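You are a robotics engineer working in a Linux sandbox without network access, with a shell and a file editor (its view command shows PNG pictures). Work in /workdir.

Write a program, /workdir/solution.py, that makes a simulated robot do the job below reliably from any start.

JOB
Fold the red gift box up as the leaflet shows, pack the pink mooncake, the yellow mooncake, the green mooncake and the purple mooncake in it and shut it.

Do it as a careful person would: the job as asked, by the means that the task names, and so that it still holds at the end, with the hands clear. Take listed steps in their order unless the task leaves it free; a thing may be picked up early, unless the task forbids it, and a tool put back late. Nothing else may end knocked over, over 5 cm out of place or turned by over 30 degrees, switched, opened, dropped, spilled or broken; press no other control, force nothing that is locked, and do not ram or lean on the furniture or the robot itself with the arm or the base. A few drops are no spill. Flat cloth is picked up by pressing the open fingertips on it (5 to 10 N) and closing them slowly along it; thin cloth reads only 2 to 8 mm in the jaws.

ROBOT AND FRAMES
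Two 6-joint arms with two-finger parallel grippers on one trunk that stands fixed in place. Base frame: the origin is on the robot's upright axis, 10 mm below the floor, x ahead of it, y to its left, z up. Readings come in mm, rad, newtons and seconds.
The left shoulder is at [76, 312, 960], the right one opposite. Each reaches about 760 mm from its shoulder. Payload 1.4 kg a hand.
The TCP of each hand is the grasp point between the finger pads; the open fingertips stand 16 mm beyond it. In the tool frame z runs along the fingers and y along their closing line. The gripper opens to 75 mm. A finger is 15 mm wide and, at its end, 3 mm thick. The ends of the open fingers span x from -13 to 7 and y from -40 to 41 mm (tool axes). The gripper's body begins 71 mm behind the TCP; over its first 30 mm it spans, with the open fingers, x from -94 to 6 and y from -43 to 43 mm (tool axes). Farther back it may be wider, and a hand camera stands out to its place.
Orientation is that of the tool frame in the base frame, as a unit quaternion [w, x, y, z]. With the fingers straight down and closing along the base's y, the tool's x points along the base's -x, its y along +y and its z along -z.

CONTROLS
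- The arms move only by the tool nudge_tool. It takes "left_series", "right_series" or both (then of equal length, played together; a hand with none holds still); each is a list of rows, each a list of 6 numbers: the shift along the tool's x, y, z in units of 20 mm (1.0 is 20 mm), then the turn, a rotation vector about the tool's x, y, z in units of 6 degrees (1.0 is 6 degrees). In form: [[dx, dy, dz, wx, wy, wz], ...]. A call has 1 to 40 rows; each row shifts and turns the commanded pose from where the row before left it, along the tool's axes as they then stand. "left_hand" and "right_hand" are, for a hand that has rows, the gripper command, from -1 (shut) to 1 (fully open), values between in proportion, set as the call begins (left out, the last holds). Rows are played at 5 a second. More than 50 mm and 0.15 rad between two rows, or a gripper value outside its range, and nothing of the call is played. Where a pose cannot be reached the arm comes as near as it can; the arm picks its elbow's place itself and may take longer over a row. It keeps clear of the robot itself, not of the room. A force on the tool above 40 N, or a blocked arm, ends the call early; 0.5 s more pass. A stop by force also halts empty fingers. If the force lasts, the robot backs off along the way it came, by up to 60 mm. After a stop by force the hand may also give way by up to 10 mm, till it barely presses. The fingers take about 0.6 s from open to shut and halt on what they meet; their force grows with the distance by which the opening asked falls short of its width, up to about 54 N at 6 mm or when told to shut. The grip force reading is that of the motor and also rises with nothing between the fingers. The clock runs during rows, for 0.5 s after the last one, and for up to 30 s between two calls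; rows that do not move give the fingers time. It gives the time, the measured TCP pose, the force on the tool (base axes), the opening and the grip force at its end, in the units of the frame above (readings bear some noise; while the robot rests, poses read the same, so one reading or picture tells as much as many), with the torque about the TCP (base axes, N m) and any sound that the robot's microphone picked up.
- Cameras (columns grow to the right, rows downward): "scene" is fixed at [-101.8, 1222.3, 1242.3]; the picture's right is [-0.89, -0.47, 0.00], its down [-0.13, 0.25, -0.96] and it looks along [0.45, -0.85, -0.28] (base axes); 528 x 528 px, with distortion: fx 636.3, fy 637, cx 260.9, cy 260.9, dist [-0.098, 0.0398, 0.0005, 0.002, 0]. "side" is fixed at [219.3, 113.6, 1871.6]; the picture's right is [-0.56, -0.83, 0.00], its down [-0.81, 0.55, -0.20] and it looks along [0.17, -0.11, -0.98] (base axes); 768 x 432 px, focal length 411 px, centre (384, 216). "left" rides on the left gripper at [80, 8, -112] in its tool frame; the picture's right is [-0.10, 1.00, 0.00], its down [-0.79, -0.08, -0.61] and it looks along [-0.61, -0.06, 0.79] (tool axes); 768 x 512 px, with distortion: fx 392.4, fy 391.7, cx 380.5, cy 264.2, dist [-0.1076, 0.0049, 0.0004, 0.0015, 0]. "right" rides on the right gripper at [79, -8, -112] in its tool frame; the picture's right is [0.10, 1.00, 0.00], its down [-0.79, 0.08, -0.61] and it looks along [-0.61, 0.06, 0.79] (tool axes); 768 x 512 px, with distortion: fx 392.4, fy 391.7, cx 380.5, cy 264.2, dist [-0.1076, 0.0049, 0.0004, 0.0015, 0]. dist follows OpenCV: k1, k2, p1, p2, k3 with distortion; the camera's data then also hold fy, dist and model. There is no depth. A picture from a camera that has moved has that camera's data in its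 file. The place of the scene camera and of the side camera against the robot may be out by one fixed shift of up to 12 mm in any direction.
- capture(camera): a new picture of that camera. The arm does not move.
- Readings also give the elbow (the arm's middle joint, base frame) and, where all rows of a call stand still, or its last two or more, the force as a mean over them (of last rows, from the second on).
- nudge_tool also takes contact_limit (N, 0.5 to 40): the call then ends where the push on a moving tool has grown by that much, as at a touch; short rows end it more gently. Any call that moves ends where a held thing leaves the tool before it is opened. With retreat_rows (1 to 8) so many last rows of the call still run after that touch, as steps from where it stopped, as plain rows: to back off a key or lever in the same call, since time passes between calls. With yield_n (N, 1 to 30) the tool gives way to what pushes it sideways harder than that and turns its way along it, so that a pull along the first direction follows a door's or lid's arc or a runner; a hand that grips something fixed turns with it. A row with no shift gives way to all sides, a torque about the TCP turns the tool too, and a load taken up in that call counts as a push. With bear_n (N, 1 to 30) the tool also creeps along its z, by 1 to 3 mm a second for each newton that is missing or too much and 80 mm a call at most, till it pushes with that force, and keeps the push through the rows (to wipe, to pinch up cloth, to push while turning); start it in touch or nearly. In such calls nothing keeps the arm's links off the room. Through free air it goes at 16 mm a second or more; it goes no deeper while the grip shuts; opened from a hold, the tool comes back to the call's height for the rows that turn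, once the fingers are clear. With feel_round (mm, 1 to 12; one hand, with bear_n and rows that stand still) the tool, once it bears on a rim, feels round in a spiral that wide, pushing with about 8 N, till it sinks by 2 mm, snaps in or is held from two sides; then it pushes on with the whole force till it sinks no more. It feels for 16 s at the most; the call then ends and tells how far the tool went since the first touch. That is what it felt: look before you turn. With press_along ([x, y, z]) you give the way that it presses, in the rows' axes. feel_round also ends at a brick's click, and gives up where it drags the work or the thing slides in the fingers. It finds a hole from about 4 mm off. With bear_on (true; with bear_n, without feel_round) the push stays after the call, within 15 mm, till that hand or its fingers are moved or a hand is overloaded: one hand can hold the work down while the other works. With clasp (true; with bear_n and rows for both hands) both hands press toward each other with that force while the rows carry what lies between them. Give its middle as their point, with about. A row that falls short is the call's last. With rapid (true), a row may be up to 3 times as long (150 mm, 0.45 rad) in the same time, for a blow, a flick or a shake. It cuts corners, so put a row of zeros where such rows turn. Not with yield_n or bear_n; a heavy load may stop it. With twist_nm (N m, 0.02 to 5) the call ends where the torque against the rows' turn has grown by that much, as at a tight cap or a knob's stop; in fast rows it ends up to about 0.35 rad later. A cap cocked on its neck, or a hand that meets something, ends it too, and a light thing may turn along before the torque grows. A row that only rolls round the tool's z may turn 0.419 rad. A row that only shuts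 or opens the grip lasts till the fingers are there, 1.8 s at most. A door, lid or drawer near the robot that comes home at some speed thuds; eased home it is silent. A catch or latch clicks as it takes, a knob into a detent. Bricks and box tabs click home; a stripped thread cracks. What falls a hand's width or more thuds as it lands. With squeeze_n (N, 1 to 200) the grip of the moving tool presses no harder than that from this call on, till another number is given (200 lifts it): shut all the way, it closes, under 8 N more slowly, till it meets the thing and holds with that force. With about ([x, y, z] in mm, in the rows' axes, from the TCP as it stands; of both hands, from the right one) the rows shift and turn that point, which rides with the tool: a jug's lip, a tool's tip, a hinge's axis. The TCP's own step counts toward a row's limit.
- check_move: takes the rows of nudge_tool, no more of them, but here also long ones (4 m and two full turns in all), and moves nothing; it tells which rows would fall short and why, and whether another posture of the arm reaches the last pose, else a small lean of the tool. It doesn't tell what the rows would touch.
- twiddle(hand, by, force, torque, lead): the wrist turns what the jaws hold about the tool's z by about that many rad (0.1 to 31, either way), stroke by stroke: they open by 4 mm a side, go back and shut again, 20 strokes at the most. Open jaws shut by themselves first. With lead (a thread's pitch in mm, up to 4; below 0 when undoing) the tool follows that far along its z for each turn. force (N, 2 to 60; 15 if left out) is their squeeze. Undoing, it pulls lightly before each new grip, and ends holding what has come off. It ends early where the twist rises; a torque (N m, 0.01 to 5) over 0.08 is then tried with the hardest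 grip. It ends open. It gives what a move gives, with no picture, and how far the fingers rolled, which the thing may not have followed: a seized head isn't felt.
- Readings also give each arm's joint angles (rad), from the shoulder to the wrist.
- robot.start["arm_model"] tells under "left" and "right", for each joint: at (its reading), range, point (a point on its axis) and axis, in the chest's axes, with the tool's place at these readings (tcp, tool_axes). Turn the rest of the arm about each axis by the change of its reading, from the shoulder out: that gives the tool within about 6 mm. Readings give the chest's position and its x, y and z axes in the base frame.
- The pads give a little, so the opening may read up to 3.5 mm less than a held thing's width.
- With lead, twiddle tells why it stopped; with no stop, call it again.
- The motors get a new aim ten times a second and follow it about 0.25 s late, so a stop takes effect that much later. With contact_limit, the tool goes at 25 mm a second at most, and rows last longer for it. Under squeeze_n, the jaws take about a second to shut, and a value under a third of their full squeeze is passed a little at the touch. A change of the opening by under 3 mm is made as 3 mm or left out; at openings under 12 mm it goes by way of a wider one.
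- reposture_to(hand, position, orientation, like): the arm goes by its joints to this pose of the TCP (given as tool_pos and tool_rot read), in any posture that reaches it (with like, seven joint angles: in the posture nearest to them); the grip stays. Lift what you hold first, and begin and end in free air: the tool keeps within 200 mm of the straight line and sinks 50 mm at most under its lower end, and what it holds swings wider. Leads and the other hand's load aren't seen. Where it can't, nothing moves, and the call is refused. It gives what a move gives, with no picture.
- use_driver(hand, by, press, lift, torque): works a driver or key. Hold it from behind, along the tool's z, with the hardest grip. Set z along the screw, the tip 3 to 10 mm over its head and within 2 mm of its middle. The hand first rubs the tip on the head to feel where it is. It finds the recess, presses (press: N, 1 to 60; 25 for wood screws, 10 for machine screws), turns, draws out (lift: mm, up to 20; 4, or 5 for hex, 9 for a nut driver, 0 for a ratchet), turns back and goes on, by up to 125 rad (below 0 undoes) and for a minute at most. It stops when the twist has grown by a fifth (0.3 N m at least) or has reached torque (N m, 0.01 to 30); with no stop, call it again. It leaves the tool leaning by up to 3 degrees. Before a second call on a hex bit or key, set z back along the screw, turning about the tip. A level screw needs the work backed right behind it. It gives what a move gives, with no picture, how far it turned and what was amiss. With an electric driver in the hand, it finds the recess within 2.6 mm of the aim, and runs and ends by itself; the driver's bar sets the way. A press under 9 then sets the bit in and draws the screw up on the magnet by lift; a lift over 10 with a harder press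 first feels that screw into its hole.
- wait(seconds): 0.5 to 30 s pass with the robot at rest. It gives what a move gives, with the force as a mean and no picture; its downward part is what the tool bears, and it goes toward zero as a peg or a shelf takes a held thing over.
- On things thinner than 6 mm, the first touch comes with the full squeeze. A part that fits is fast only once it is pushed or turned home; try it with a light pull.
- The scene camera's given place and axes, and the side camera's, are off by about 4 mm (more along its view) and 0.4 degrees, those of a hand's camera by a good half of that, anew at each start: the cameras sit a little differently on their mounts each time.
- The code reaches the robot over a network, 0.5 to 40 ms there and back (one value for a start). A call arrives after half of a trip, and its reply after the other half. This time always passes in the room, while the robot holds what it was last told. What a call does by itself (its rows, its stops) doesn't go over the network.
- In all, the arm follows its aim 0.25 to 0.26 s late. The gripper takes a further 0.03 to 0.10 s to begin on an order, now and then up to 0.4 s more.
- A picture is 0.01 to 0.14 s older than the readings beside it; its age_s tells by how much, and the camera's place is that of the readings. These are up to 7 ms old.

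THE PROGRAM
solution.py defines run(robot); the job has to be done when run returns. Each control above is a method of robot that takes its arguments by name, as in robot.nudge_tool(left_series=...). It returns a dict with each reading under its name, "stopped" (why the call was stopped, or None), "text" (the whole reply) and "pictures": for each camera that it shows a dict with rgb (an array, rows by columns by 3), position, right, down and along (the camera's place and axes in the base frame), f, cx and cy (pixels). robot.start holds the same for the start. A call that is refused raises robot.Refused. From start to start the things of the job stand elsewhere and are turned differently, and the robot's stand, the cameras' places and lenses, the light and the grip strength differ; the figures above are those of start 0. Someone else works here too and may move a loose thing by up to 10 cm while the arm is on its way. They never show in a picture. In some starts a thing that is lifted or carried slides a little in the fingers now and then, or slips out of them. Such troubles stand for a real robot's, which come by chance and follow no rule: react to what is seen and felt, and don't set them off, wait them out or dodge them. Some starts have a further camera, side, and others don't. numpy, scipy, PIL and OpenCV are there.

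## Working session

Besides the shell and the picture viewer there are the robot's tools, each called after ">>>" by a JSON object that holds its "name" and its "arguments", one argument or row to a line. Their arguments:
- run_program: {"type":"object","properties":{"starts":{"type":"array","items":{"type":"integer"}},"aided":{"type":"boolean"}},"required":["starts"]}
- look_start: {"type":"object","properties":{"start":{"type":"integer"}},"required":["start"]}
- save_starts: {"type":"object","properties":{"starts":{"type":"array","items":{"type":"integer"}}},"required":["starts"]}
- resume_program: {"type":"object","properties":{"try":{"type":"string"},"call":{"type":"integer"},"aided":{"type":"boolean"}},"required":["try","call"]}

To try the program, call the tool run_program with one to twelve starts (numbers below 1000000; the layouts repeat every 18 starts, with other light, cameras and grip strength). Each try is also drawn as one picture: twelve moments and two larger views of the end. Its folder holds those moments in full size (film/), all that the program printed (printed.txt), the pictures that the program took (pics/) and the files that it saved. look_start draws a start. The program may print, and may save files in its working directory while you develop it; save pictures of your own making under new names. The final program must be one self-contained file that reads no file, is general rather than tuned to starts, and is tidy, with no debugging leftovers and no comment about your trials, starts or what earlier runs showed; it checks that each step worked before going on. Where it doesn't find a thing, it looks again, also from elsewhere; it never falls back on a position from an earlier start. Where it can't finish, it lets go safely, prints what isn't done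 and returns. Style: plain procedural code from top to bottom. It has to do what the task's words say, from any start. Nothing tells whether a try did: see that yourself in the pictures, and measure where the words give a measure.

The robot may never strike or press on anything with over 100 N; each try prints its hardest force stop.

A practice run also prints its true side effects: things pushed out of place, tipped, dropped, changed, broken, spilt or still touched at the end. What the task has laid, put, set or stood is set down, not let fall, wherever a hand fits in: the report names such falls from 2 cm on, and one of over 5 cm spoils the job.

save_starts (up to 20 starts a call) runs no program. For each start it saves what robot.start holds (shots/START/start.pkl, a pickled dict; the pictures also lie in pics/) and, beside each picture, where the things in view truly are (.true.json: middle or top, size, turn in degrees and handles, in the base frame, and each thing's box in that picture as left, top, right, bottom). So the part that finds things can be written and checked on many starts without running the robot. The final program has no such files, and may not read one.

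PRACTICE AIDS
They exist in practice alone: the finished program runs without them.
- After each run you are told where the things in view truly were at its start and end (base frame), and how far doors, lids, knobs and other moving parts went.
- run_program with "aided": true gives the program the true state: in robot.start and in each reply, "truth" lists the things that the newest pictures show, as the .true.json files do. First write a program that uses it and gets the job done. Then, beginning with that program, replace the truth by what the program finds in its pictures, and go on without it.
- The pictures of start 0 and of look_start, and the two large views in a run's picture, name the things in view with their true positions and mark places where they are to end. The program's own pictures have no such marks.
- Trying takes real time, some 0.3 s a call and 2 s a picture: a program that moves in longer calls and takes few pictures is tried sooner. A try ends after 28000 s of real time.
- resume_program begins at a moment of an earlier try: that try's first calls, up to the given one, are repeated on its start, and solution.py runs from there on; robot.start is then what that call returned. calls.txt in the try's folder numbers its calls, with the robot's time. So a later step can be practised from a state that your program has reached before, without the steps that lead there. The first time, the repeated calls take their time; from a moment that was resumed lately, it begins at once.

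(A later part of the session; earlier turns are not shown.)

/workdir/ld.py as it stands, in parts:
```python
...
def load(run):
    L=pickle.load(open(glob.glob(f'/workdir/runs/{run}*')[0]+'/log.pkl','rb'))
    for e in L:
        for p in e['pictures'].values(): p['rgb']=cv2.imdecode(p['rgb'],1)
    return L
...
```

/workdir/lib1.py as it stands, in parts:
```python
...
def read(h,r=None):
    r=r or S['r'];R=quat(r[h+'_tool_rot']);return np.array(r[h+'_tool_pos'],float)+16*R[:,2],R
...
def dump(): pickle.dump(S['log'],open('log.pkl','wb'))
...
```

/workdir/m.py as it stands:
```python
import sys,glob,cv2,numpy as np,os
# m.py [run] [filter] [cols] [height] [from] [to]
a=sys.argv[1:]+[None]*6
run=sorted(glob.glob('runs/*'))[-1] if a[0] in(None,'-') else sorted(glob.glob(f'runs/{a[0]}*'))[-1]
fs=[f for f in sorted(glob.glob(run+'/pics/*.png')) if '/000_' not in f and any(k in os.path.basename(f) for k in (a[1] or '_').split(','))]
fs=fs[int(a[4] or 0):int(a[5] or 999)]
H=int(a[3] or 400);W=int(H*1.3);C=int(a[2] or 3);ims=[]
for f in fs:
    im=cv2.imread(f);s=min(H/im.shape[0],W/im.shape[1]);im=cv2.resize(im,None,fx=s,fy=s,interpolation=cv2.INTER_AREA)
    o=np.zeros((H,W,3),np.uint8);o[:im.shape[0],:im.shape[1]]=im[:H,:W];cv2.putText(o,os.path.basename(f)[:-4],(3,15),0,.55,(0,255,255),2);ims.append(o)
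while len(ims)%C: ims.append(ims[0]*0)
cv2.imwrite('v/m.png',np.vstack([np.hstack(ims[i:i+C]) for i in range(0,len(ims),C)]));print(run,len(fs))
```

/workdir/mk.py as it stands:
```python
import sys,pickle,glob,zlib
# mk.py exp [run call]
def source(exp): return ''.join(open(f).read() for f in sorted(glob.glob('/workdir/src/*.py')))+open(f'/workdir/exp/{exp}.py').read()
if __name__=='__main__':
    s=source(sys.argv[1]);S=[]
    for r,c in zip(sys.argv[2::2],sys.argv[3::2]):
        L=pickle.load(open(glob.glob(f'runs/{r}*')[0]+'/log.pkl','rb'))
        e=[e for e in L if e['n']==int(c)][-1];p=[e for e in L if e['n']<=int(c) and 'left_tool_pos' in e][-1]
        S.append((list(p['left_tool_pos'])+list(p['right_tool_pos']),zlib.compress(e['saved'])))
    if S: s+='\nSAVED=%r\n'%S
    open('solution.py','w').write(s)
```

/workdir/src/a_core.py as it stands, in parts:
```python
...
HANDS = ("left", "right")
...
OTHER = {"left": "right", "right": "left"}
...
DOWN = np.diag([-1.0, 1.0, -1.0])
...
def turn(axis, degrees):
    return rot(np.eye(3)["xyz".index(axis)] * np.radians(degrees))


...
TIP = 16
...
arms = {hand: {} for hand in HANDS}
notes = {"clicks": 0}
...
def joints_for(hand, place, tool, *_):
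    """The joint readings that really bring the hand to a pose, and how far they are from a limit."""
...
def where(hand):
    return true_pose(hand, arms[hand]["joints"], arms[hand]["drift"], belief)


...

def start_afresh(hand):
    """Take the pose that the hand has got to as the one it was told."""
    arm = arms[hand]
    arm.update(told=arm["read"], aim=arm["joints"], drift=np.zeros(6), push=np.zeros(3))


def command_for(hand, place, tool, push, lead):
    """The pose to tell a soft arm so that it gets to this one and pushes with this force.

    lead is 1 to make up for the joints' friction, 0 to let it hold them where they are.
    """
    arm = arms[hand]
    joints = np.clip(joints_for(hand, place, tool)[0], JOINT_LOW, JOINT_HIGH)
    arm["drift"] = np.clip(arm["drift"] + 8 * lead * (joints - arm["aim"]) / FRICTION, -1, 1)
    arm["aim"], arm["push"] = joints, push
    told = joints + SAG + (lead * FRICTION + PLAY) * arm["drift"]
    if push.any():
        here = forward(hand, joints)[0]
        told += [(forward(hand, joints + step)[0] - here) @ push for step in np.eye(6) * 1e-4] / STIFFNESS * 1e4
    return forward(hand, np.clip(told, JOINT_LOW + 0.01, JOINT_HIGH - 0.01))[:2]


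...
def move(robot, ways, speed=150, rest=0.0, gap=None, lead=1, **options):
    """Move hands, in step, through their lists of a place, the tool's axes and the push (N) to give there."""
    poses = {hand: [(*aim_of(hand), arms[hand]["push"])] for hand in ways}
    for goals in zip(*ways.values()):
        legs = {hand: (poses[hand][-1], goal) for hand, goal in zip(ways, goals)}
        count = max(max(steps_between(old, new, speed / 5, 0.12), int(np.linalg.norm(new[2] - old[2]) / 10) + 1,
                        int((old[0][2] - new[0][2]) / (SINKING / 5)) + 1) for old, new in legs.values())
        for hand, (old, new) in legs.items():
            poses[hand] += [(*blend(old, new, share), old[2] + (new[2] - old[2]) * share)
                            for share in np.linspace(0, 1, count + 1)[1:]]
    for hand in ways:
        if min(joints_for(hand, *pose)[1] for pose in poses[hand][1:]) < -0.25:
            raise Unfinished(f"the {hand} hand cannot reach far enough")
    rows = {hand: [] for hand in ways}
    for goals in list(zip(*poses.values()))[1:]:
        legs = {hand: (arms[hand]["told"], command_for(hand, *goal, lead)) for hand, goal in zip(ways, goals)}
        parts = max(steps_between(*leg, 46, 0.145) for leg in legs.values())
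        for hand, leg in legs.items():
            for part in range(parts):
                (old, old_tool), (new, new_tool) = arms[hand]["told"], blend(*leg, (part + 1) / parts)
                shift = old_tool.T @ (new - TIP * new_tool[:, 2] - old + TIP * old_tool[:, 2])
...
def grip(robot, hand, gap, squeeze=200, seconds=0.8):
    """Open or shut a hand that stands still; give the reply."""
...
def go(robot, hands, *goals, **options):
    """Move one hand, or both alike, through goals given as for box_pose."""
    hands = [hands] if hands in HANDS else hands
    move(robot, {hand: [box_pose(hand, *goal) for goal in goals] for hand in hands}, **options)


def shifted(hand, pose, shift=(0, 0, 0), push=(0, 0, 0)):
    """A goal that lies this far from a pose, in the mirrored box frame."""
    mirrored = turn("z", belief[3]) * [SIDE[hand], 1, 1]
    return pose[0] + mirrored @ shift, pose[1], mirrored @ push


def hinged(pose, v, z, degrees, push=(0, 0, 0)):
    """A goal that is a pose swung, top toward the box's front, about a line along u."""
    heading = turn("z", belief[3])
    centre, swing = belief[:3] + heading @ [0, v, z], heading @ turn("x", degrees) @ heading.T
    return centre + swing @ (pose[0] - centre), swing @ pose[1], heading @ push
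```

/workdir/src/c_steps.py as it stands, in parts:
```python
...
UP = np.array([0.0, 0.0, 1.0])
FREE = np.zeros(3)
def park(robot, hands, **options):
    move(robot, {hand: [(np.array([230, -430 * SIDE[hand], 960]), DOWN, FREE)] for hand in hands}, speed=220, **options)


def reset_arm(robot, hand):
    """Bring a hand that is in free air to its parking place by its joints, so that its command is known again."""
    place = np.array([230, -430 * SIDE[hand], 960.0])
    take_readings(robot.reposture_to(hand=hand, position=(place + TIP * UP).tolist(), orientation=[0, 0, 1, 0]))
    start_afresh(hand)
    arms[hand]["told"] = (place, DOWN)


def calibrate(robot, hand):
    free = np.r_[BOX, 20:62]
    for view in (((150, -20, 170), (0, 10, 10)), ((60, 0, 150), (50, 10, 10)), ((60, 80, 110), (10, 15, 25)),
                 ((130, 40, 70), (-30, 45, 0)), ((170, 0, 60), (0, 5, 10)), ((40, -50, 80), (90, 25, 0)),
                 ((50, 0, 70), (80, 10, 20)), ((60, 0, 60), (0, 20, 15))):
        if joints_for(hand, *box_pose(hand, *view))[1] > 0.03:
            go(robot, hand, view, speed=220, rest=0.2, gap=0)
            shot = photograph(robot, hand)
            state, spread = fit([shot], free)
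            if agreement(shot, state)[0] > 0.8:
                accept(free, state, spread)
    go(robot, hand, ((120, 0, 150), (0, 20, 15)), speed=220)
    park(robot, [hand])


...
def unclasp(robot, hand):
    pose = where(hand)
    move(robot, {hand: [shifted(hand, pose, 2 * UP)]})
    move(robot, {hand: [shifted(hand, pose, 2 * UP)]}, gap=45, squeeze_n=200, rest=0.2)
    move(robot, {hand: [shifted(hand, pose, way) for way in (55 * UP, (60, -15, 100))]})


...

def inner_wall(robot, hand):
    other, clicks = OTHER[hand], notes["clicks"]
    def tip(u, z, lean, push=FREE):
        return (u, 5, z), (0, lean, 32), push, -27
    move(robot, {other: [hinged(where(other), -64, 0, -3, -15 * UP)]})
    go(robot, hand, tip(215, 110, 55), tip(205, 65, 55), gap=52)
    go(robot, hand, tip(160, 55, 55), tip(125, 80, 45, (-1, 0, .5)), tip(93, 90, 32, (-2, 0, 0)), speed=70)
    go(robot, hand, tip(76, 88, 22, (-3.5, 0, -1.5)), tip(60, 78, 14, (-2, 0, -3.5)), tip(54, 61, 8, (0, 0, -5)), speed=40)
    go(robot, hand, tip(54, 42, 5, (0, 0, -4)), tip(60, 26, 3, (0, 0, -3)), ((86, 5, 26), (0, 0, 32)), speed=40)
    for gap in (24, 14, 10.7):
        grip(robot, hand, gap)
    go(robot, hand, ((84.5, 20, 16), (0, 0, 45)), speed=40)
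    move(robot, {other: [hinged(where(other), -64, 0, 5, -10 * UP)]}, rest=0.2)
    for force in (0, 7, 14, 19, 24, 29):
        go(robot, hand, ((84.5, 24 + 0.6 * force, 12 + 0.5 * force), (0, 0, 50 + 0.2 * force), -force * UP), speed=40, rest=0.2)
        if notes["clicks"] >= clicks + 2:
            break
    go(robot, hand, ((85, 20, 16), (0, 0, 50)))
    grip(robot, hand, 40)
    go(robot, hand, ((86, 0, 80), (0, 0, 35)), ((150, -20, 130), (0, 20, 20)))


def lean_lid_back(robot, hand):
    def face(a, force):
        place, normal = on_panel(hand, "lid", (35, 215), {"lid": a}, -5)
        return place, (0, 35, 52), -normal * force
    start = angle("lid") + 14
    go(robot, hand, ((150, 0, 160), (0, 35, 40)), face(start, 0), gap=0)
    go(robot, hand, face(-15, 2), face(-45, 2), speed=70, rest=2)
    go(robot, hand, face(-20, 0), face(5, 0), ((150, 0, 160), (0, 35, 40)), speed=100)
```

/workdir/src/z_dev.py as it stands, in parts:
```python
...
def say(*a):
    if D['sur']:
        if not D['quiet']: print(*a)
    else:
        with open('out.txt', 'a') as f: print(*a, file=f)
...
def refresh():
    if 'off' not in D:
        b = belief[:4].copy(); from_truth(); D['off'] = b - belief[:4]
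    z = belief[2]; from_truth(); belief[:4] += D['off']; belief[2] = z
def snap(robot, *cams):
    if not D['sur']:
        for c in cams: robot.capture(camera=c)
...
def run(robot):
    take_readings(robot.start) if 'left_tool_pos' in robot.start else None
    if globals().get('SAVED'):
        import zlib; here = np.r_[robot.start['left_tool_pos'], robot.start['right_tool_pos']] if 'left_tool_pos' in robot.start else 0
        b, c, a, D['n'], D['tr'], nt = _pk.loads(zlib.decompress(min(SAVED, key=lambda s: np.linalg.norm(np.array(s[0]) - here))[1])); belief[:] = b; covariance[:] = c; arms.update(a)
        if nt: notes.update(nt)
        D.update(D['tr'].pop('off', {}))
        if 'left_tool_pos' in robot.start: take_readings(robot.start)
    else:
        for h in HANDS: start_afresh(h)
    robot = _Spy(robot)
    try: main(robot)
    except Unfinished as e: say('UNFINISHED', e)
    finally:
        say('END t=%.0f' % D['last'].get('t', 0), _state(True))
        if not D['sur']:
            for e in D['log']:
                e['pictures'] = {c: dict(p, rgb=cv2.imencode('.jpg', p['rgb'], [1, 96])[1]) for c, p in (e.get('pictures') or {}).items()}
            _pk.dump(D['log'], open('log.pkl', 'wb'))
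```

```bash
cd /workdir
python3 - <<'E'
s=open('src/a_core.py').read()
a=s.index('def start_afresh'); b=s.index('def command_for')
s=s[:a]+'''def start_afresh(robot):
    """Tell both hands to be where they have got to, so that their commands are known again after a stop."""
    for hand, arm in arms.items():
        place, tool = arm["read"]
        arm.update(told=arm["read"], aim=arm["joints"], drift=np.zeros(6), push=np.zeros(3))
        try:
            robot.reposture_to(hand=hand, position=(place - TIP * tool[:, 2]).tolist(), like=np.insert(arm["joints"], 2, 0).tolist(),
                               orientation=np.roll(Rotation.from_matrix(tool).as_quat(), 1).tolist())
        except robot.Refused as refusal:
            say('REFUSED', refusal)


'''+s[b:]
s=s.replace('''            for hand in ways:
                start_afresh(hand)
''','''            start_afresh(robot)
''').replace("        start_afresh(hand)\n","        start_afresh(robot)\n")
open('src/a_core.py','w').write(s)
s=open('src/z_dev.py').read()
s=s.replace("for h in HANDS: start_afresh(h)","for arm in arms.values(): arm.update(told=arm['read'], aim=arm['joints'], drift=np.zeros(6), push=np.zeros(3))")
open('src/z_dev.py','w').write(s)
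s=open('src/c_steps.py').read()
a=s.index('def reset_arm'); b=s.index('def calibrate')
s=s[:a]+s[b:]
a=s.index('def inner_wall'); b=s.index('def lean_lid_back')
s=s[:a]+'''def inner_wall(robot, hand):
    other, clicks = OTHER[hand], notes["clicks"]
    def tip(u, z, lean, push=FREE):
        return (u, 5, z), (0, lean, 32), push, -27
    move(robot, {other: [hinged(where(other), -64, 0, 2, -15 * UP)]})
    go(robot, hand, tip(215, 110, 55), tip(205, 65, 55), gap=52)
    go(robot, hand, tip(160, 55, 55), tip(125, 80, 45, (-1, 0, .5)), tip(93, 90, 32, (-2, 0, 0)), speed=70)
    go(robot, hand, tip(76, 88, 22, (-3.5, 0, -1.5)), tip(60, 78, 14, (-2, 0, -3.5)), tip(54, 61, 8, (0, 0, -5)), speed=40)
    go(robot, hand, tip(54, 42, 5, (0, 0, -4)), tip(60, 26, 3, (0, 0, -3)), ((86, 5, 20), (0, 0, 28)), speed=40)
    grip(robot, hand, 26)
    go(robot, hand, ((82, 0, 4), (0, 3, 22)), speed=40)
    for _ in range(8):
        grip(robot, hand, 11.2, seconds=1.2)
        if arms[hand]["gap"] < 13:
            break
        grip(robot, hand, arms[hand]["gap"] + 3.5)
    for force in (0, 7, 14, 19, 24, 29):
        if notes["clicks"] >= clicks + 2:
            break
        go(robot, hand, ((84.5, 24 + 0.6 * force, 12 + 0.5 * force), (0, 0, 50 + 0.2 * force), -force * UP), speed=40, rest=0.2)
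    move(robot, {hand: [shifted(hand, where(hand), 2 * UP)]})
    grip(robot, hand, 40)
    go(robot, hand, ((86, 0, 80), (0, 0, 35)), ((150, -20, 130), (0, 20, 20)))


'''+s[b:]
open('src/c_steps.py','w').write(s)
E
grep -n "start_afresh\|reset_arm" src/*.py sur.py sim.py cl.py
cat > exp/h2.py <<'E'
def main(robot):
    hand='left';other='right'
    refresh()
    inner_wall(robot,hand)
    snap(robot,'right')
    unclasp(robot,other);park(robot,HANDS);snap(robot,'side','scene')
E
python3 mk.py h2 059 259
```

```text
src/a_core.py:213:def start_afresh(robot):
src/a_core.py:281:            start_afresh(robot)
src/a_core.py:294:        start_afresh(robot)
```

>>> {"name": "resume_program", "arguments": {
  "try": "059_start2",
  "call": 259,
  "aided": true
}}

```text
start 2: the program ran to its end; ended at 506 s after 30 calls; force stops 0; side effects: none; picture: runs/062_start2/film.png
truly, at the start (base frame, mm): red gift box middle [308.0, 19.0, 747.0], turned -83.0 degrees; pink mooncake middle [507.0, -232.0, 758.0], turned -104.0 degrees; red gift box inside top [312.0, 19.0, 749.0], turned -83.0 degrees; yellow mooncake middle [612.0, -121.0, 758.0], turned -147.0 degrees; green mooncake middle [393.0, 332.0, 758.0], turned -173.0 degrees; purple mooncake middle [520.0, 343.0, 758.0], turned 131.0 degrees; red gift box right wall top middle [326.0, -130.0, 747.0], turned to 0.0 degrees (shut 90.0, open 0.0); red gift box right outer wall middle [322.0, -98.0, 747.0], turned to 0.0 degrees (shut 90.0, open 0.0); red gift box right inner wall middle [330.0, -161.0, 747.0], turned to 0.0 degrees (shut 90.0, open 0.0); red gift box left inner wall middle [285.0, 199.0, 747.0], turned to 0.0 degrees (shut 90.0, open 0.0); red gift box left wall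 top middle [289.0, 168.0, 747.0], turned to 0.0 degrees (shut 90.0, open 0.0); red gift box right front ear middle [231.0, -105.0, 747.0], turned to -0.0 degrees (shut 90.0, open 0.0); red gift box left back ear middle [385.0, 143.0, 747.0], turned to 0.0 degrees (shut 90.0, open 0.0); red gift box left outer wall middle [293.0, 136.0, 747.0], turned to 0.0 degrees (shut 90.0, open 0.0); red gift box right back ear middle [413.0, -82.0, 747.0], turned to 0.0 degrees (shut 90.0, open 0.0); red gift box front wall middle [216.0, 7.0, 747.0], turned to 0.0 degrees (shut 90.0, open 0.0)
truly, at the end (base frame, mm): red gift box middle [409.0, -13.0, 747.0], turned -91.0 degrees; pink mooncake middle [515.0, -220.0, 758.0], turned -116.0 degrees; red gift box inside top [413.0, -13.0, 749.0], turned -91.0 degrees; yellow mooncake middle [612.0, -121.0, 758.0], turned -147.0 degrees; green mooncake middle [393.0, 332.0, 758.0], turned -173.0 degrees; purple mooncake middle [520.0, 343.0, 758.0], turned 131.0 degrees; red gift box right front ear middle [370.0, -97.0, 777.0], turned to 89.5 degrees (shut 90.0, open 0.0); red gift box right wall top middle [407.0, -98.0, 806.0], turned to 81.6 degrees (shut 90.0, open 0.0); red gift box right outer wall middle [407.0, -102.0, 777.0], turned to 89.6 degrees (shut 90.0, open 0.0); red gift box left front ear middle [374.0, 73.0, 777.0], turned to 89.6 degrees (shut 90.0, open 0.0); red gift box right lid wing middle [492.0, -113.0, 867.0], turned to 0.2 degrees (shut 90.0, open 0.0); red gift box left wall top middle [411.0, 72.0, 807.0], turned to 69.7 degrees (shut 90.0, open 0.0); red gift box right inner wall middle [407.0, -94.0, 778.0], turned to 97.6 degrees (shut 90.0, open 0.0); red gift box left outer wall middle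 [411.0, 75.0, 777.0], turned to 89.8 degrees (shut 90.0, open 0.0); red gift box left lid wing middle [490.0, 83.0, 868.0], turned to 15.7 degrees (shut 90.0, open 0.0); red gift box right back ear middle [444.0, -99.0, 776.0], turned to 89.5 degrees (shut 90.0, open 0.0)
truly, parts that move: red gift box right wall top turns from 90 (shut) to 0 (open) degrees: 0 at the start, 0 to 81.7 on the way, 81.6 at the end; red gift box right outer wall turns from 90 (shut) to 0 (open) degrees: 0 at the start, 0 to 89.6 on the way, 89.6 at the end; red gift box right inner wall turns from 90 (shut) to 0 (open) degrees: 0 at the start, 0 to 97.6 on the way, 97.6 at the end; red gift box left inner wall turns from 90 (shut) to 0 (open) degrees: 0 at the start, 0 to 109.1 on the way, 108.4 at the end; red gift box left wall top turns from 90 (shut) to 0 (open) degrees: 0 at the start, 0 to 99.1 on the way, 69.7 at the end; red gift box right front ear turns from 90 (shut) to 0 (open) degrees: -0 at the start, -0 to 89.6 on the way, 89.5 at the end; red gift box left back ear turns from 90 (shut) to 0 (open) degrees: 0 at the start, -16.8 to 144.6 on the way, 89.6 at the end; red gift box left outer wall turns from 90 (shut) to 0 (open) degrees: 0 at the start, 0 to 90.5 on the way, 89.8 at the end
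```

```bash
cd /workdir && ./o - xxx; python3 m.py - "" 3 420; tail -32 runs/062*/calls.txt | cut -c1-150
```

```text
== runs/062_start2
260 inner_w r(37 -68 21)e(0 -2 -1)F(0 2 14)g2.4/27 BW=88 FW=90 GM=393,332,758/-173 L=-15 LBE=90 LFE=87 LLW=16 LOW=46 PM=515,-220,758/-116 PM=520,343,758/131 RBE=90 RFE=90 RGB=407,-10,750/-90t2 RIW=98 
261 inner_w l(220 5 43)e(1 -8 -3)F(1 0 1)g52.0/0   
262 inner_w l(116 5 76)e(-7 0 6)F(1 0 -1)g52.0/0 LFE=90 LIW=5 LOW=90 LWT=6  
263 inner_w l(81 5 57)e(1 1 -2)F(1 1 3)g52.0/1 LIW=11 LWT=83  
264 inner_w l(86 5 20)e(-11 6 6)F(0 -3 2)g52.0/0 FW=88 LIW=33 LWT=99 RGB=407,-10,747/-90  
265 grip l (26,) (81 12 26) g24.4/3 LIW=55 
266 inner_w l(82 0 4)e(-4 10 10)F(2 -1 4)g25.2/4 LIW=60  
267 grip l (11.2,) (79 9 14) g19.6/44 LIW=79 LWT=86 
268 grip l (23.1,) (79 8 12) g22.8/1 LIW=75 LWT=89 
269 grip l (11.2,) (80 9 12) g18.4/41 LIW=87 LWT=81 
270 grip l (21.9,) (80 8 11) g20.4/4 LIW=83 LOW=89 LWT=84 
273 grip l (11.2,) (86 8 11) g9.2/35 LIW=109 LWT=69 stopped in row 4 (left hand): the held thing left the tool; the commanded pose is now the measured one
274 inner_w l(85 24 12)e(1 -5 -1)F(1 -1 3)g11.2/1 RGB=410,-12,747/-91  
275 inner_w l(85 28 15)e(1 -7 -5)F(-2 -1 10)g11.0/0   
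276 inner_w l(85 32 19)e(0 -14 -12)F(-3 0 17)g11.0/0   
277 inner_w l(85 35 21)e(1 -20 -17)F(-4 -1 22)g10.8/0   
278 inner_w l(85 38 24)e(2 -26 -24)F(-6 1 26)g10.8/0   
279 inner_w l(85 41 26)e(2 -30 -29)F(-7 2 29)g10.8/0   
280 inner_w l(87 11 0)e(-3 11 13)F(3 -1 12)g11.6/1   
281 grip l (40,) (76 21 13) g40.4/0  
282 inner_w l(150 -20 130)e(5 5 -2)F(0 0 -2)g40.4/0   
284 unclasp r(35 -65 25)e(0 0 -1)F(-1 0 -2)g2.4/27   
285 unclasp r(35 -65 25)e(2 -1 -1)F(1 0 -2)g44.8/0   
286 unclasp r(95 -79 123)e(-3 6 3)F(-1 2 1)g44.8/0   
287 park l(436 -174 214)e(-2 1 -2)F(-1 -1 -1)g40.4/0 r(424 -179 214)e(-2 2 -2)F(-1 -1 -1)g44.8/0   
END t=0 BW=88 FW=87 GM=393,332,758/-173 L=-15 LBE=90 LFE=90 LIW=108 LLW=16 LOW=90 LWT=70 PM=515,-220,758/-116 PM=520,343,758/131 RBE=90 RFE=90 RGB=409,-13,747/-91 RIW=98 ROW=90 RWT=82 TF=1 YM=612,-121
runs/062_start2 3
258 461.0 s capture
259 464.1 s nudge_tool
260 464.9 s nudge_tool
261 466.8 s nudge_tool
262 469.5 s nudge_tool
263 471.4 s nudge_tool
264 473.4 s nudge_tool
265 475.1 s nudge_tool
266 476.7 s nudge_tool
267 478.4 s nudge_tool
268 479.7 s nudge_tool
269 481.6 s nudge_tool
270 482.9 s nudge_tool
271 484.7 s nudge_tool
272 485.9 s reposture_to
273 486.6 s reposture_to
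274 488.4 s nudge_tool
275 489.5 s nudge_tool
276 490.6 s nudge_tool
277 491.5 s nudge_tool
278 492.4 s nudge_tool
279 493.4 s nudge_tool
280 495.1 s nudge_tool
281 496.6 s nudge_tool
282 498.7 s nudge_tool
283 498.7 s capture
284 499.4 s nudge_tool
285 500.6 s nudge_tool
286 502.1 s nudge_tool
287 505.6 s nudge_tool
288 505.6 s capture
289 505.7 s capture
```

View /workdir/v/m.png

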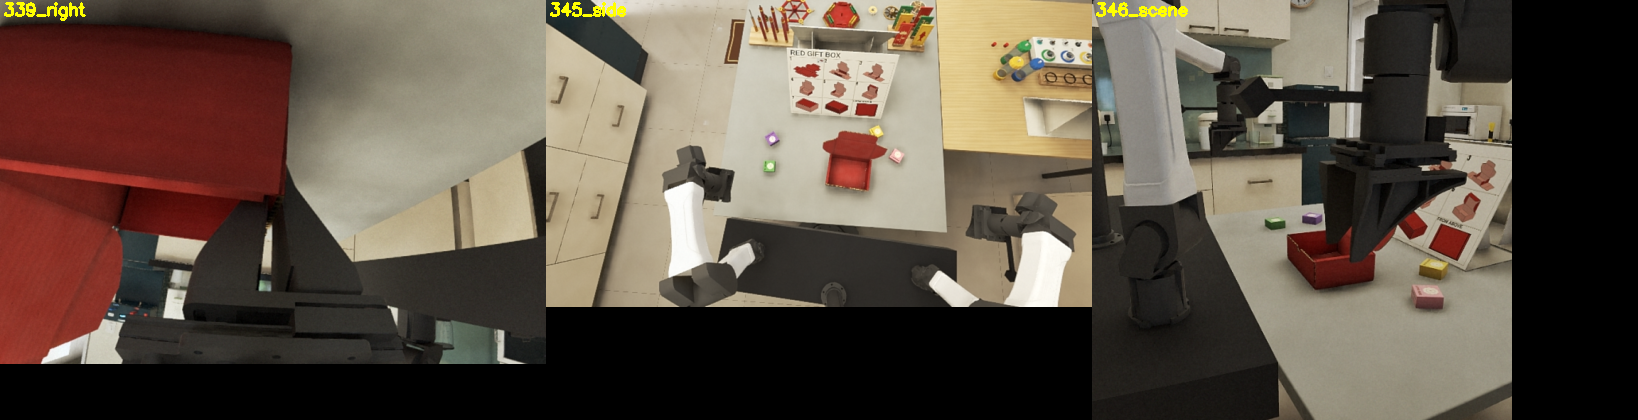

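```bash
cd /workdir && cat > tl.py <<'E'
import sys,pickle,glob
# tl.py run from to names...
L=pickle.load(open(glob.glob(f'runs/{sys.argv[1]}*')[0]+'/log.pkl','rb'))
sh=lambda n:''.join(w[0] for w in n.replace('red gift box ','').split()).upper()
for e in L:
    if int(sys.argv[2])<=e['n']<=int(sys.argv[3]):
        T={sh(t['name']):t for t in e.get('truth') or []}
        print(e['n'],e.get('left_finger_gap'),e.get('left_gripper_force'),e.get('right_finger_gap'),e.get('right_gripper_force'),*[f"{k}={T[k].get('now',T[k].get('centre'))}" for k in sys.argv[4:] if k in T])
E
python3 tl.py 062 270 283 LOW LWT LIW FW BW LFE LBE; python3 tl.py 060 275 276 LOW LWT LIW FW BW; python3 tl.py 061 276 285 LOW LWT LIW FW BW;  python3 tl.py 058 213 226 ROW RWT RIW FW BW
```

```text
270 20.4 4.0 2.4 27.6 LOW=88.8 LWT=83.6 LIW=82.7 FW=87.7 LFE=89.5 LBE=89.5
271 9.2 34.9 2.4 27.2 LOW=89.9 LWT=71.2 LIW=108.9 FW=87.6 LFE=89.6 LBE=89.6
272 11.2 0.3 2.4 26.8 LOW=89.9 LWT=69.4 LIW=109.1 FW=87.6 LFE=89.6 LBE=89.6
273 11.2 0.1 2.4 27.5 LOW=89.9 LWT=69.4 LIW=109.1 FW=87.6 LFE=89.6 LBE=89.6
274 11.2 0.9 2.4 27.4 LOW=89.9 LWT=69.6 LIW=108.9 FW=87.1 LFE=89.6 LBE=89.6
275 11.0 0.1 2.4 27.1 LOW=89.8 LWT=69.8 LIW=108.7 FW=87.0 LFE=89.6 LBE=89.6
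276 11.0 0.0 2.4 26.8 LOW=89.8 LWT=70.0 LIW=108.4 FW=87.0 LFE=89.6 LBE=89.6
277 10.8 0.1 2.4 27.5 LOW=89.8 LWT=69.6 LIW=108.7 FW=87.0 LFE=89.6 LBE=89.6
278 10.8 0.0 2.4 27.6 LOW=89.8 LWT=69.7 LIW=108.7 FW=87.0 LFE=89.6 LBE=89.6
279 10.8 0.1 2.4 26.9 LOW=89.8 LWT=69.7 LIW=108.7 FW=87.0 LFE=89.6 LBE=89.6
280 11.6 1.1 2.4 27.0 LOW=89.8 LWT=70.0 LIW=108.4 FW=87.0 LFE=89.6 LBE=89.6
281 40.4 0.1 2.4 26.5 LOW=89.8 LWT=69.8 LIW=108.5 FW=87.1 LFE=89.6 LBE=89.6
282 40.4 0.1 2.4 26.9 LOW=89.8 LWT=69.7 FW=87.2 LFE=89.6
283 None None None None LOW=89.8 LWT=69.7 FW=87.2 LFE=89.6
275 21.2 1.1 2.4 28.0 LOW=88.9 LWT=79.1 LIW=88.0 FW=91.3
276 9.0 37.0 2.4 26.9 LOW=89.9 LWT=70.3 LIW=109.8 FW=91.3
276 9.0 37.2 2.4 27.2 LOW=89.9 LWT=70.3 LIW=109.8 FW=91.3 BW=88.0
277 9.0 37.0 2.4 27.4 LOW=89.9 LWT=70.5 LIW=109.6 FW=91.3 BW=88.0
278 11.0 0.2 2.4 27.7 LOW=89.6 LWT=77.4 LIW=101.7 FW=87.4 BW=88.0
279 10.4 0.5 2.4 27.0 LOW=89.7 LWT=79.7 LIW=100.5 FW=87.8
280 10.6 1.2 2.4 27.5 LOW=90.3 LWT=80.0 LIW=100.4 FW=88.8 BW=89.1
281 None None None None LOW=90.3 LWT=80.0 LIW=100.4 FW=88.8 BW=89.1
282 None None None None LOW=90.3 LWT=80.0 LIW=100.4 FW=88.8 BW=89.1
283 10.4 0.8 2.4 27.0 LOW=89.8 LWT=80.0 LIW=100.4 FW=88.9 BW=89.1
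284 39.6 0.0 2.4 27.3 LOW=89.6 LWT=80.1 LIW=99.1 FW=88.9 BW=89.2
285 39.6 0.2 2.4 27.3 LOW=89.6 LWT=80.2 LIW=99.0 FW=89.5 BW=89.2
213 2.6 26.7 10.0 1.0 ROW=90.3 RWT=65.4 RIW=113.9 FW=91.5 BW=87.3
214 2.4 27.3 10.0 1.8 ROW=90.1 RWT=65.2 RIW=114.0 FW=87.5 BW=87.3
215 2.4 27.1 10.0 1.6 ROW=90.2 RWT=65.7 RIW=113.5 FW=87.4 BW=87.3
216 2.4 26.4 10.0 0.7 ROW=89.9 RWT=69.5 RIW=109.9 FW=87.4 BW=87.3
217 2.4 26.9 10.0 0.3 ROW=89.7 RWT=76.1 RIW=103.6 FW=87.3 BW=87.3
218 2.4 26.6 9.6 0.1 ROW=89.6 RWT=80.6 RIW=99.6 FW=87.3 BW=87.3
219 2.4 26.5 9.6 0.2 ROW=89.6 RWT=81.0 RIW=99.4 FW=87.3 BW=87.3
220 2.4 26.3 9.6 0.1 ROW=89.6 RWT=81.3 RIW=99.0 FW=87.3 BW=87.4
221 2.4 26.7 9.6 0.0 ROW=89.6 RWT=82.2 RIW=98.1 FW=87.3 BW=87.4
222 None None None None ROW=89.6 RWT=82.2 RIW=98.1 FW=87.3 BW=87.4
223 None None None None ROW=89.6 RWT=82.3 RIW=98.1 FW=87.3 BW=87.4
224 2.4 26.9 10.0 1.4 ROW=89.6 RWT=82.4 RIW=97.4 FW=89.2 BW=88.1
225 2.4 26.1 40.0 0.0 ROW=89.6 RWT=81.7 RIW=97.5 FW=89.2 BW=88.1
226 2.4 26.1 40.0 0.1 ROW=89.6 RWT=81.7 RIW=97.5 FW=89.2
```

```bash
cd /workdir
python3 - <<'E'
s=open('src/c_steps.py').read()
a=s.index('    for _ in range(8):\n        grip(robot, hand, 11.2'); b=s.index('    for force in (0, 7, 14')
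s=s[:a]+'''    for _ in range(8):
        grip(robot, hand, 0, 45, 1.2)
        grip(robot, hand, 0, 4, 1.2)
        if arms[hand]["gap"] < 11:
            break
'''+s[b:]
open('src/c_steps.py','w').write(s)
E
python3 mk.py h2 059 259
```

```text
(no output)
```

>>> {"name": "resume_program", "arguments": {
  "try": "059_start2",
  "call": 259,
  "aided": true
}}

```text
start 2: the program ran to its end; ended at 509 s after 28 calls; force stops 0; side effects: none; picture: runs/063_start2/film.png
truly, at the start (base frame, mm): red gift box middle [308.0, 19.0, 747.0], turned -83.0 degrees; pink mooncake middle [507.0, -232.0, 758.0], turned -104.0 degrees; red gift box inside top [312.0, 19.0, 749.0], turned -83.0 degrees; yellow mooncake middle [612.0, -121.0, 758.0], turned -147.0 degrees; green mooncake middle [393.0, 332.0, 758.0], turned -173.0 degrees; purple mooncake middle [520.0, 343.0, 758.0], turned 131.0 degrees; red gift box right wall top middle [326.0, -130.0, 747.0], turned to 0.0 degrees (shut 90.0, open 0.0); red gift box right outer wall middle [322.0, -98.0, 747.0], turned to 0.0 degrees (shut 90.0, open 0.0); red gift box right inner wall middle [330.0, -161.0, 747.0], turned to 0.0 degrees (shut 90.0, open 0.0); red gift box left inner wall middle [285.0, 199.0, 747.0], turned to 0.0 degrees (shut 90.0, open 0.0); red gift box left wall top middle [289.0, 168.0, 747.0], turned to 0.0 degrees (shut 90.0, open 0.0); red gift box right front ear middle [231.0, -105.0, 747.0], turned to -0.0 degrees (shut 90.0, open 0.0); red gift box left back ear middle [385.0, 143.0, 747.0], turned to 0.0 degrees (shut 90.0, open 0.0); red gift box left outer wall middle [293.0, 136.0, 747.0], turned to 0.0 degrees (shut 90.0, open 0.0); red gift box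 right back ear middle [413.0, -82.0, 747.0], turned to 0.0 degrees (shut 90.0, open 0.0); red gift box front wall middle [216.0, 7.0, 747.0], turned to 0.0 degrees (shut 90.0, open 0.0)
truly, at the end (base frame, mm): red gift box middle [408.0, -12.0, 747.0], turned -91.0 degrees; pink mooncake middle [515.0, -220.0, 758.0], turned -116.0 degrees; red gift box inside top [412.0, -12.0, 749.0], turned -91.0 degrees; yellow mooncake middle [612.0, -121.0, 758.0], turned -147.0 degrees; green mooncake middle [393.0, 332.0, 758.0], turned -173.0 degrees; purple mooncake middle [520.0, 343.0, 758.0], turned 131.0 degrees; red gift box right wall top middle [406.0, -97.0, 806.0], turned to 81.6 degrees (shut 90.0, open 0.0); red gift box right outer wall middle [406.0, -100.0, 777.0], turned to 89.6 degrees (shut 90.0, open 0.0); red gift box right lid wing middle [488.0, -111.0, 867.0], turned to 0.2 degrees (shut 90.0, open 0.0); red gift box left front ear middle [373.0, 74.0, 776.0], turned to 89.6 degrees (shut 90.0, open 0.0); red gift box left wall top middle [409.0, 74.0, 806.0], turned to 80.7 degrees (shut 90.0, open 0.0); red gift box right inner wall middle [407.0, -93.0, 778.0], turned to 97.6 degrees (shut 90.0, open 0.0); red gift box left outer wall middle [409.0, 77.0, 777.0], turned to 89.6 degrees (shut 90.0, open 0.0); red gift box left lid wing middle [485.0, 85.0, 869.0], turned to 16.0 degrees (shut 90.0, open 0.0); red gift box right back ear middle [442.0, -97.0, 776.0], turned to 89.6 degrees (shut 90.0, open 0.0); red gift box left inner wall middle [409.0, 70.0, 778.0], turned to 98.5 degrees (shut 90.0, open 0.0)
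truly, parts that move: red gift box right wall top turns from 90 (shut) to 0 (open) degrees: 0 at the start, 0 to 81.7 on the way, 81.6 at the end; red gift box right outer wall turns from 90 (shut) to 0 (open) degrees: 0 at the start, 0 to 89.6 on the way, 89.6 at the end; red gift box right inner wall turns from 90 (shut) to 0 (open) degrees: 0 at the start, 0 to 97.6 on the way, 97.6 at the end; red gift box left inner wall turns from 90 (shut) to 0 (open) degrees: 0 at the start, 0 to 109.9 on the way, 98.5 at the end; red gift box left wall top turns from 90 (shut) to 0 (open) degrees: 0 at the start, 0 to 99.1 on the way, 80.7 at the end; red gift box right front ear turns from 90 (shut) to 0 (open) degrees: -0 at the start, -0 to -0 on the way, -0 at the end; red gift box left back ear turns from 90 (shut) to 0 (open) degrees: 0 at the start, 0 to 90 on the way, 89.6 at the end; red gift box left outer wall turns from 90 (shut) to 0 (open) degrees: 0 at the start, 0 to 90.4 on the way, 89.6 at the end
```

```bash
cd /workdir && ./o - xxx
```

```text
== runs/063_start2
260 inner_w r(37 -68 21)e(0 -2 -1)F(0 2 14)g2.4/27 BW=88 FW=90 GM=393,332,758/-173 L=-15 LBE=90 LFE=87 LLW=16 LOW=46 PM=515,-220,758/-116 PM=520,343,758/131 RBE=90 RFE=90 RGB=407,-10,750/-90t2 RIW=98 
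261 inner_w l(220 5 43)e(1 -8 -3)F(1 0 1)g52.0/0   
262 inner_w l(116 5 76)e(-7 0 6)F(1 0 -1)g52.0/0 LFE=90 LIW=5 LOW=90 LWT=6  
263 inner_w l(81 5 57)e(1 1 -2)F(1 1 3)g52.0/1 LIW=11 LWT=83  
264 inner_w l(86 5 20)e(-11 6 6)F(0 -3 2)g52.0/0 FW=88 LIW=33 LWT=99 RGB=407,-10,747/-90  
265 grip l (26,) (81 12 26) g24.4/3 LIW=55 
266 inner_w l(82 0 4)e(-3 11 11)F(1 -1 4)g25.2/3 LIW=60  
267 grip l (0, 45, 1.2) (79 10 15) g20.8/40 LIW=73 LWT=90 
268 grip l (0, 4, 1.2) (79 10 15) g21.2/7  
269 grip l (0, 45, 1.2) (79 10 15) g19.8/34 LIW=78 LWT=87 
270 grip l (0, 4, 1.2) (80 10 15) g20.2/7 LOW=89 
271 grip l (0, 45, 1.2) (80 10 15) g18.4/40 LIW=84 LWT=83 
272 grip l (0, 4, 1.2) (80 10 15) g18.6/7  
273 grip l (0, 45, 1.2) (81 10 15) g16.6/41 LIW=90 LWT=79 
274 grip l (0, 4, 1.2) (81 10 15) g16.8/7  
275 grip l (0, 45, 1.2) (84 10 15) g9.0/52 LIW=110 LWT=70 
276 grip l (0, 4, 1.2) (84 9 14) g9.8/6  
   SOUND ['heard: click, click']
277 inner_w l(85 24 12)e(3 -7 -2)F(0 -3 4)g9.6/5 LIW=100 LWT=81  
278 inner_w l(87 17 12)e(0 1 -1)F(-1 3 -2)g9.6/4   
279 grip l (40,) (89 14 10) g40.4/0  
280 inner_w l(150 -20 130)e(4 0 -1)F(0 0 -2)g40.4/0   
282 unclasp r(38 -70 21)e(-2 4 1)F(0 2 0)g2.4/26 L=-12  
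283 unclasp r(38 -70 21)e(0 1 -2)F(0 2 -1)g45.2/0   
284 unclasp r(98 -85 120)e(-4 5 1)F(-1 1 0)g45.2/0   
285 park l(436 -174 214)e(1 -3 -2)F(-1 -2 -2)g40.4/0 r(424 -179 214)e(-2 -2 -3)F(-1 -1 -3)g45.2/0   
END t=0 BW=89 FW=89 GM=393,332,758/-173 L=-12 LBE=90 LFE=90 LIW=98 LLW=16 LOW=90 LWT=81 PM=515,-220,758/-116 PM=520,343,758/131 RBE=90 RFE=90 RGB=408,-12,747/-91 RIW=98 ROW=90 RWT=82 TF=1 YM=612,-121,
```

```bash
cd /workdir
ls shots | tr '\n' ' '; ls shots/0 shots/0/pics; cat ld.py | head -30; python3 - <<'E'
import json,glob
for f in glob.glob('shots/0/pics/*side*.true.json')+glob.glob('shots/0/*side*.true.json'):
    t=json.load(open(f)); 
    for x in (t if isinstance(t,list) else t.get('things',t))[:40]:
        if 'gift box ' not in x['name']: print(x)
E
```

```text
0 1 10 11 12 13 14 15 16 17 2 3 4 5 6 7 8 9 shots/0:
pics
start.pkl

shots/0/pics:
000_left.json
000_left.png
000_left.true.json
000_right.json
000_right.png
000_right.true.json
000_scene.json
000_scene.png
000_scene.true.json
000_side.json
000_side.png
000_side.true.json
import pickle,glob,sys,time
exec(''.join(open(f).read() for f in sorted(glob.glob('/workdir/src/*.py'))))
def load(run):
    L=pickle.load(open(glob.glob(f'/workdir/runs/{run}*')[0]+'/log.pkl','rb'))
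    for e in L:
        for p in e['pictures'].values(): p['rgb']=cv2.imdecode(p['rgb'],1)
    return L
def restore(e):
    b,c,a,D['n'],D['tr'],nt=pickle.loads(e['saved']);belief[:]=b;covariance[:]=c;arms.update(a)
    if nt: notes.update(nt)
    if 'left_tool_pos' in e: take_readings(e)
{'name': 'red gift box', 'centre': [467.0, 12.0, 751.0], 'size': [176.0, 128.0, 3.0], 'yaw': -39.0, 'tilt': 0, 'foot_top_z': [750.0, 753.0], 'box': [338, 172, 391, 238]}
{'name': 'pink mooncake', 'centre': [532.0, -319.0, 762.0], 'size': [48.0, 48.0, 24.0], 'yaw': -118.0, 'tilt': 0, 'foot_top_z': [750.0, 774.0], 'box': [438, 112, 458, 133]}
{'name': 'yellow mooncake', 'centre': [694.0, -177.0, 762.0], 'size': [48.0, 48.0, 24.0], 'yaw': 18.0, 'tilt': 0, 'foot_top_z': [750.0, 774.0], 'box': [364, 93, 387, 117]}
{'name': 'green mooncake', 'centre': [547.0, 448.0, 762.0], 'size': [48.0, 48.0, 24.0], 'yaw': 84.0, 'tilt': 0, 'foot_top_z': [750.0, 774.0], 'box': [199, 256, 226, 281]}
{'name': 'purple mooncake', 'centre': [439.0, 315.0, 762.0], 'size': [48.0, 48.0, 24.0], 'yaw': 92.0, 'tilt': 0, 'foot_top_z': [750.0, 774.0], 'box': [263, 261, 289, 287]}
```

```bash
cd /workdir && cat > t.py <<'E'
exec(open('ld.py').read())
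import json
TR={}
for n in range(18):
    T={}
    for f in glob.glob(f'shots/{n}/pics/*.true.json'):
        for x in json.load(open(f)): T[x['name']]=x
    TR[n]=T
    b=T['red gift box'];o=[]
    for c in ('pink','yellow','green','purple'):
        k=T.get(c+' mooncake')
        if not k: o.append(c+' ?');continue
        p=np.array(k['centre']);uv=turn('z',-b['yaw'])@(p-b['centre'])
        best=None
        for tilt in (0,10,20,30,40,50):
            for h in HANDS:
                for q in range(4):
                    tool=turn('z',k['yaw']+90*q)@turn('y',-tilt)@DOWN
                    if joints_for(h,p-[0,0,4],tool)[1]>.03 and best is None: best=(h[0],tilt)
        d=min(np.hypot(p[0]-60,p[1]-s*300) for s in(-1,1))
        o.append('%s(%d,%d)uv(%d,%d)d%d%s'%(c[:2],p[0],p[1],uv[0],uv[1],d,best))
    print(n,b['centre'],b['yaw'],*o)
pickle.dump(TR,open('truth18.pkl','wb'))
ims=[]
for n in range(18):
    f=f'shots/{n}/pics/000_side.png'
    im=cv2.imread(f) if glob.glob(f) else cv2.resize(cv2.imread(f'shots/{n}/pics/000_scene.png'),(768,432))
    im=cv2.resize(im[:, 100:668],(426,324));cv2.putText(im,str(n),(5,25),0,.9,(0,255,255),2);ims.append(im)
ims+=[ims[0]*0]*2
cv2.imwrite('v/m.png',np.vstack([np.hstack(ims[i:i+5]) for i in range(0,20,5)]))
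E
python3 t.py
```

```text
Traceback (most recent call last):
  File "/workdir/t.py", line 7, in <module>
    for x in json.load(open(f)): T[x['name']]=x
                                   ~^^^^^^^^
TypeError: string indices must be integers, not 'str'
```

View /workdir/v/m.png

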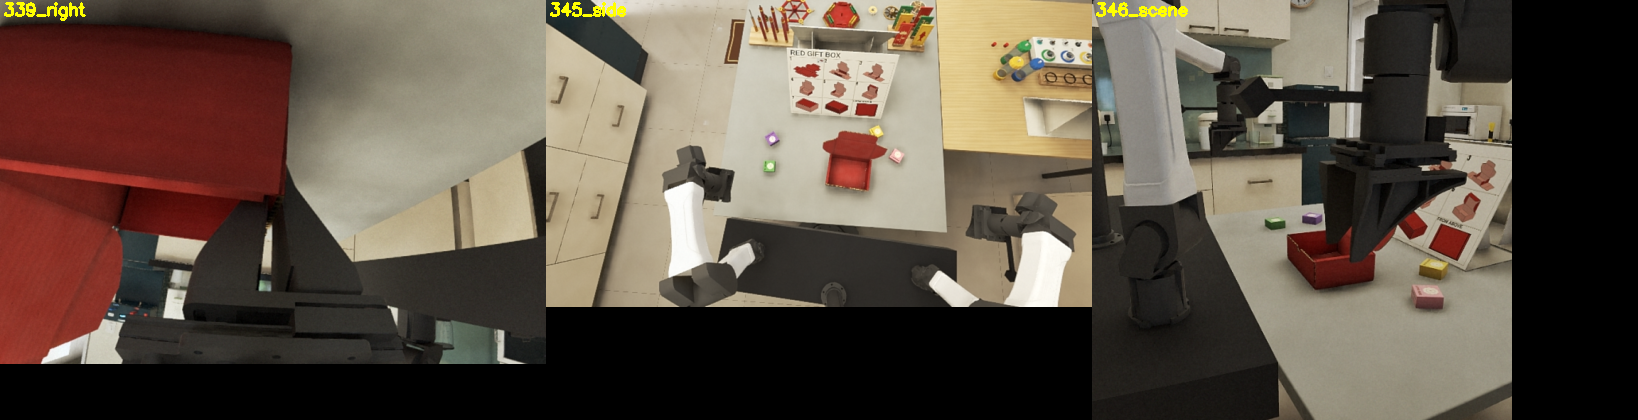

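```bash
cd /workdir && sed -i "s/for x in json.load(open(f)):/for x in json.load(open(f))['things']:/" t.py && python3 t.py
```

```text
0 [467.0, 12.0, 751.0] -39.0 pi(532,-319)uv(258,-216)d472('r', 0) ye(694,-177)uv(295,-4)d645('r', 40) gr(547,448)uv(-212,389)d508('l', 0) pu(439,315)uv(-212,217)d379('l', 0)
1 [333.0, -282.0, 734.0] -99.0 pi(238,-540)uv(269,-53)d298('r', 0) ye(509,-553)uv(240,216)d515('r', 0) gr(643,-143)uv(-185,284)d603('r', 30) pu(448,-28)uv(-268,73)d473('l', 0)
2 [308.0, 19.0, 747.0] -83.0 pi(507,-232)uv(273,166)d452('r', 0) ye(612,-121)uv(176,284)d580('r', 30) gr(393,332)uv(-300,122)d334('l', 0) pu(520,343)uv(-295,249)d462('l', 0)
3 [452.0, -99.0, 745.0] -93.0 pi(568,-367)uv(261,129)d512('r', 10) ye(717,-295)uv(181,274)d657('r', 40) gr(622,297)uv(-404,149)d562('l', 20) pu(649,83)uv(-192,187)d627('l', 40)
4 [421.0, 64.0, 734.0] -78.0 pi(597,-219)uv(313,113)d543('r', 0) ye(491,-309)uv(379,-9)d431('r', 0) gr(519,353)uv(-262,155)d462('l', 0) pu(690,253)uv(-128,302)d631('l', 40)
5 [434.0, -126.0, 738.0] 14.0 pi(453,-355)uv(-36,-226)d396('r', 0) ye(325,-306)uv(-149,-148)d265('r', 0) gr(618,198)uv(256,269)d567('l', 20) pu(615,21)uv(211,98)d621('l', 40)
6 [415.0, -82.0, 733.0] -81.0 pi(655,-297)uv(249,203)d595('r', 30) ye(468,-390)uv(312,4)d417('r', 0) gr(372,247)uv(-331,8)d316('l', 0) pu(613,218)uv(-265,242)d559('l', 20)
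7 [440.0, -61.0, 751.0] 112.0 pi(480,-344)uv(-277,68)d422('r', 0) ye(382,-325)uv(-223,152)d322('r', 0) gr(446,249)uv(285,-121)d389('l', 0) pu(399,321)uv(369,-105)d339('l', 0)
8 [445.0, -82.0, 750.0] -70.0 pi(639,-233)uv(208,130)d582('r', 30) ye(546,-392)uv(325,-11)d494('r', 0) gr(669,116)uv(-109,278)d636('l', 40) pu(622,226)uv(-228,271)d566('l', 20)
9 [432.0, -23.0, 737.0] -123.0 pi(413,-262)uv(210,114)d355('r', 0) ye(531,-316)uv(191,242)d471('r', 0) gr(608,242)uv(-318,3)d551('l', 20) pu(535,265)uv(-297,-70)d476('l', 0)
10 [369.0, -25.0, 749.0] -121.0 pi(447,-441)uv(316,281)d411('r', 0) ye(213,-436)uv(432,77)d204('r', 0) gr(454,228)uv(-260,-57)d400('l', 0) pu(603,117)uv(-242,127)d573('l', 20)
11 [423.0, 29.0, 745.0] 49.0 pi(402,-219)uv(-200,-146)d351('r', 0) ye(518,-167)uv(-85,-200)d476('r', 0) gr(263,449)uv(212,396)d251('l', 0) pu(392,369)uv(236,246)d339('l', 0)
12 [325.0, -49.0, 751.0] -95.0 pi(542,-263)uv(194,234)d483('r', 0) ye(437,-266)uv(206,130)d378('r', 0) gr(521,348)uv(-412,160)d463('l', 0) pu(374,293)uv(-344,19)d314('l', 0)
13 [436.0, -150.0, 733.0] -105.0 pi(391,-436)uv(287,30)d357('r', 0) ye(538,-384)uv(199,159)d485('r', 0) gr(672,8)uv(-213,187)d678('r', 50) pu(402,122)uv(-253,-103)d385('l', 0)
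14 [362.0, -106.0, 737.0] -130.0 pi(478,-470)uv(204,322)d451('r', 0) ye(574,-379)uv(72,337)d520('r', 10) gr(573,190)uv(-362,-28)d524('l', 0) pu(694,225)uv(-466,41)d638('l', 50)
15 [399.0, -73.0, 732.0] -108.0 pi(511,-329)uv(208,185)d451('r', 0) ye(417,-377)uv(283,111)d365('r', 0) gr(412,222)uv(-284,-78)d360('l', 0) pu(582,131)uv(-250,111)d548('l', 20)
16 [463.0, 6.0, 748.0] -93.0 pi(563,-191)uv(191,110)d514('r', 0) ye(578,-303)uv(302,131)d518('r', 10) gr(577,230)uv(-229,102)d521('l', 0) pu(441,344)uv(-336,-39)d383('l', 0)
17 [437.0, -249.0, 749.0] 15.0 pi(225,-467)uv(-261,-155)d234('r', 0) ye(454,-611)uv(-77,-354)d501('r', 0) gr(553,-28)uv(169,183)d563('r', 20) pu(574,69)uv(214,271)d563('l', 20)
```

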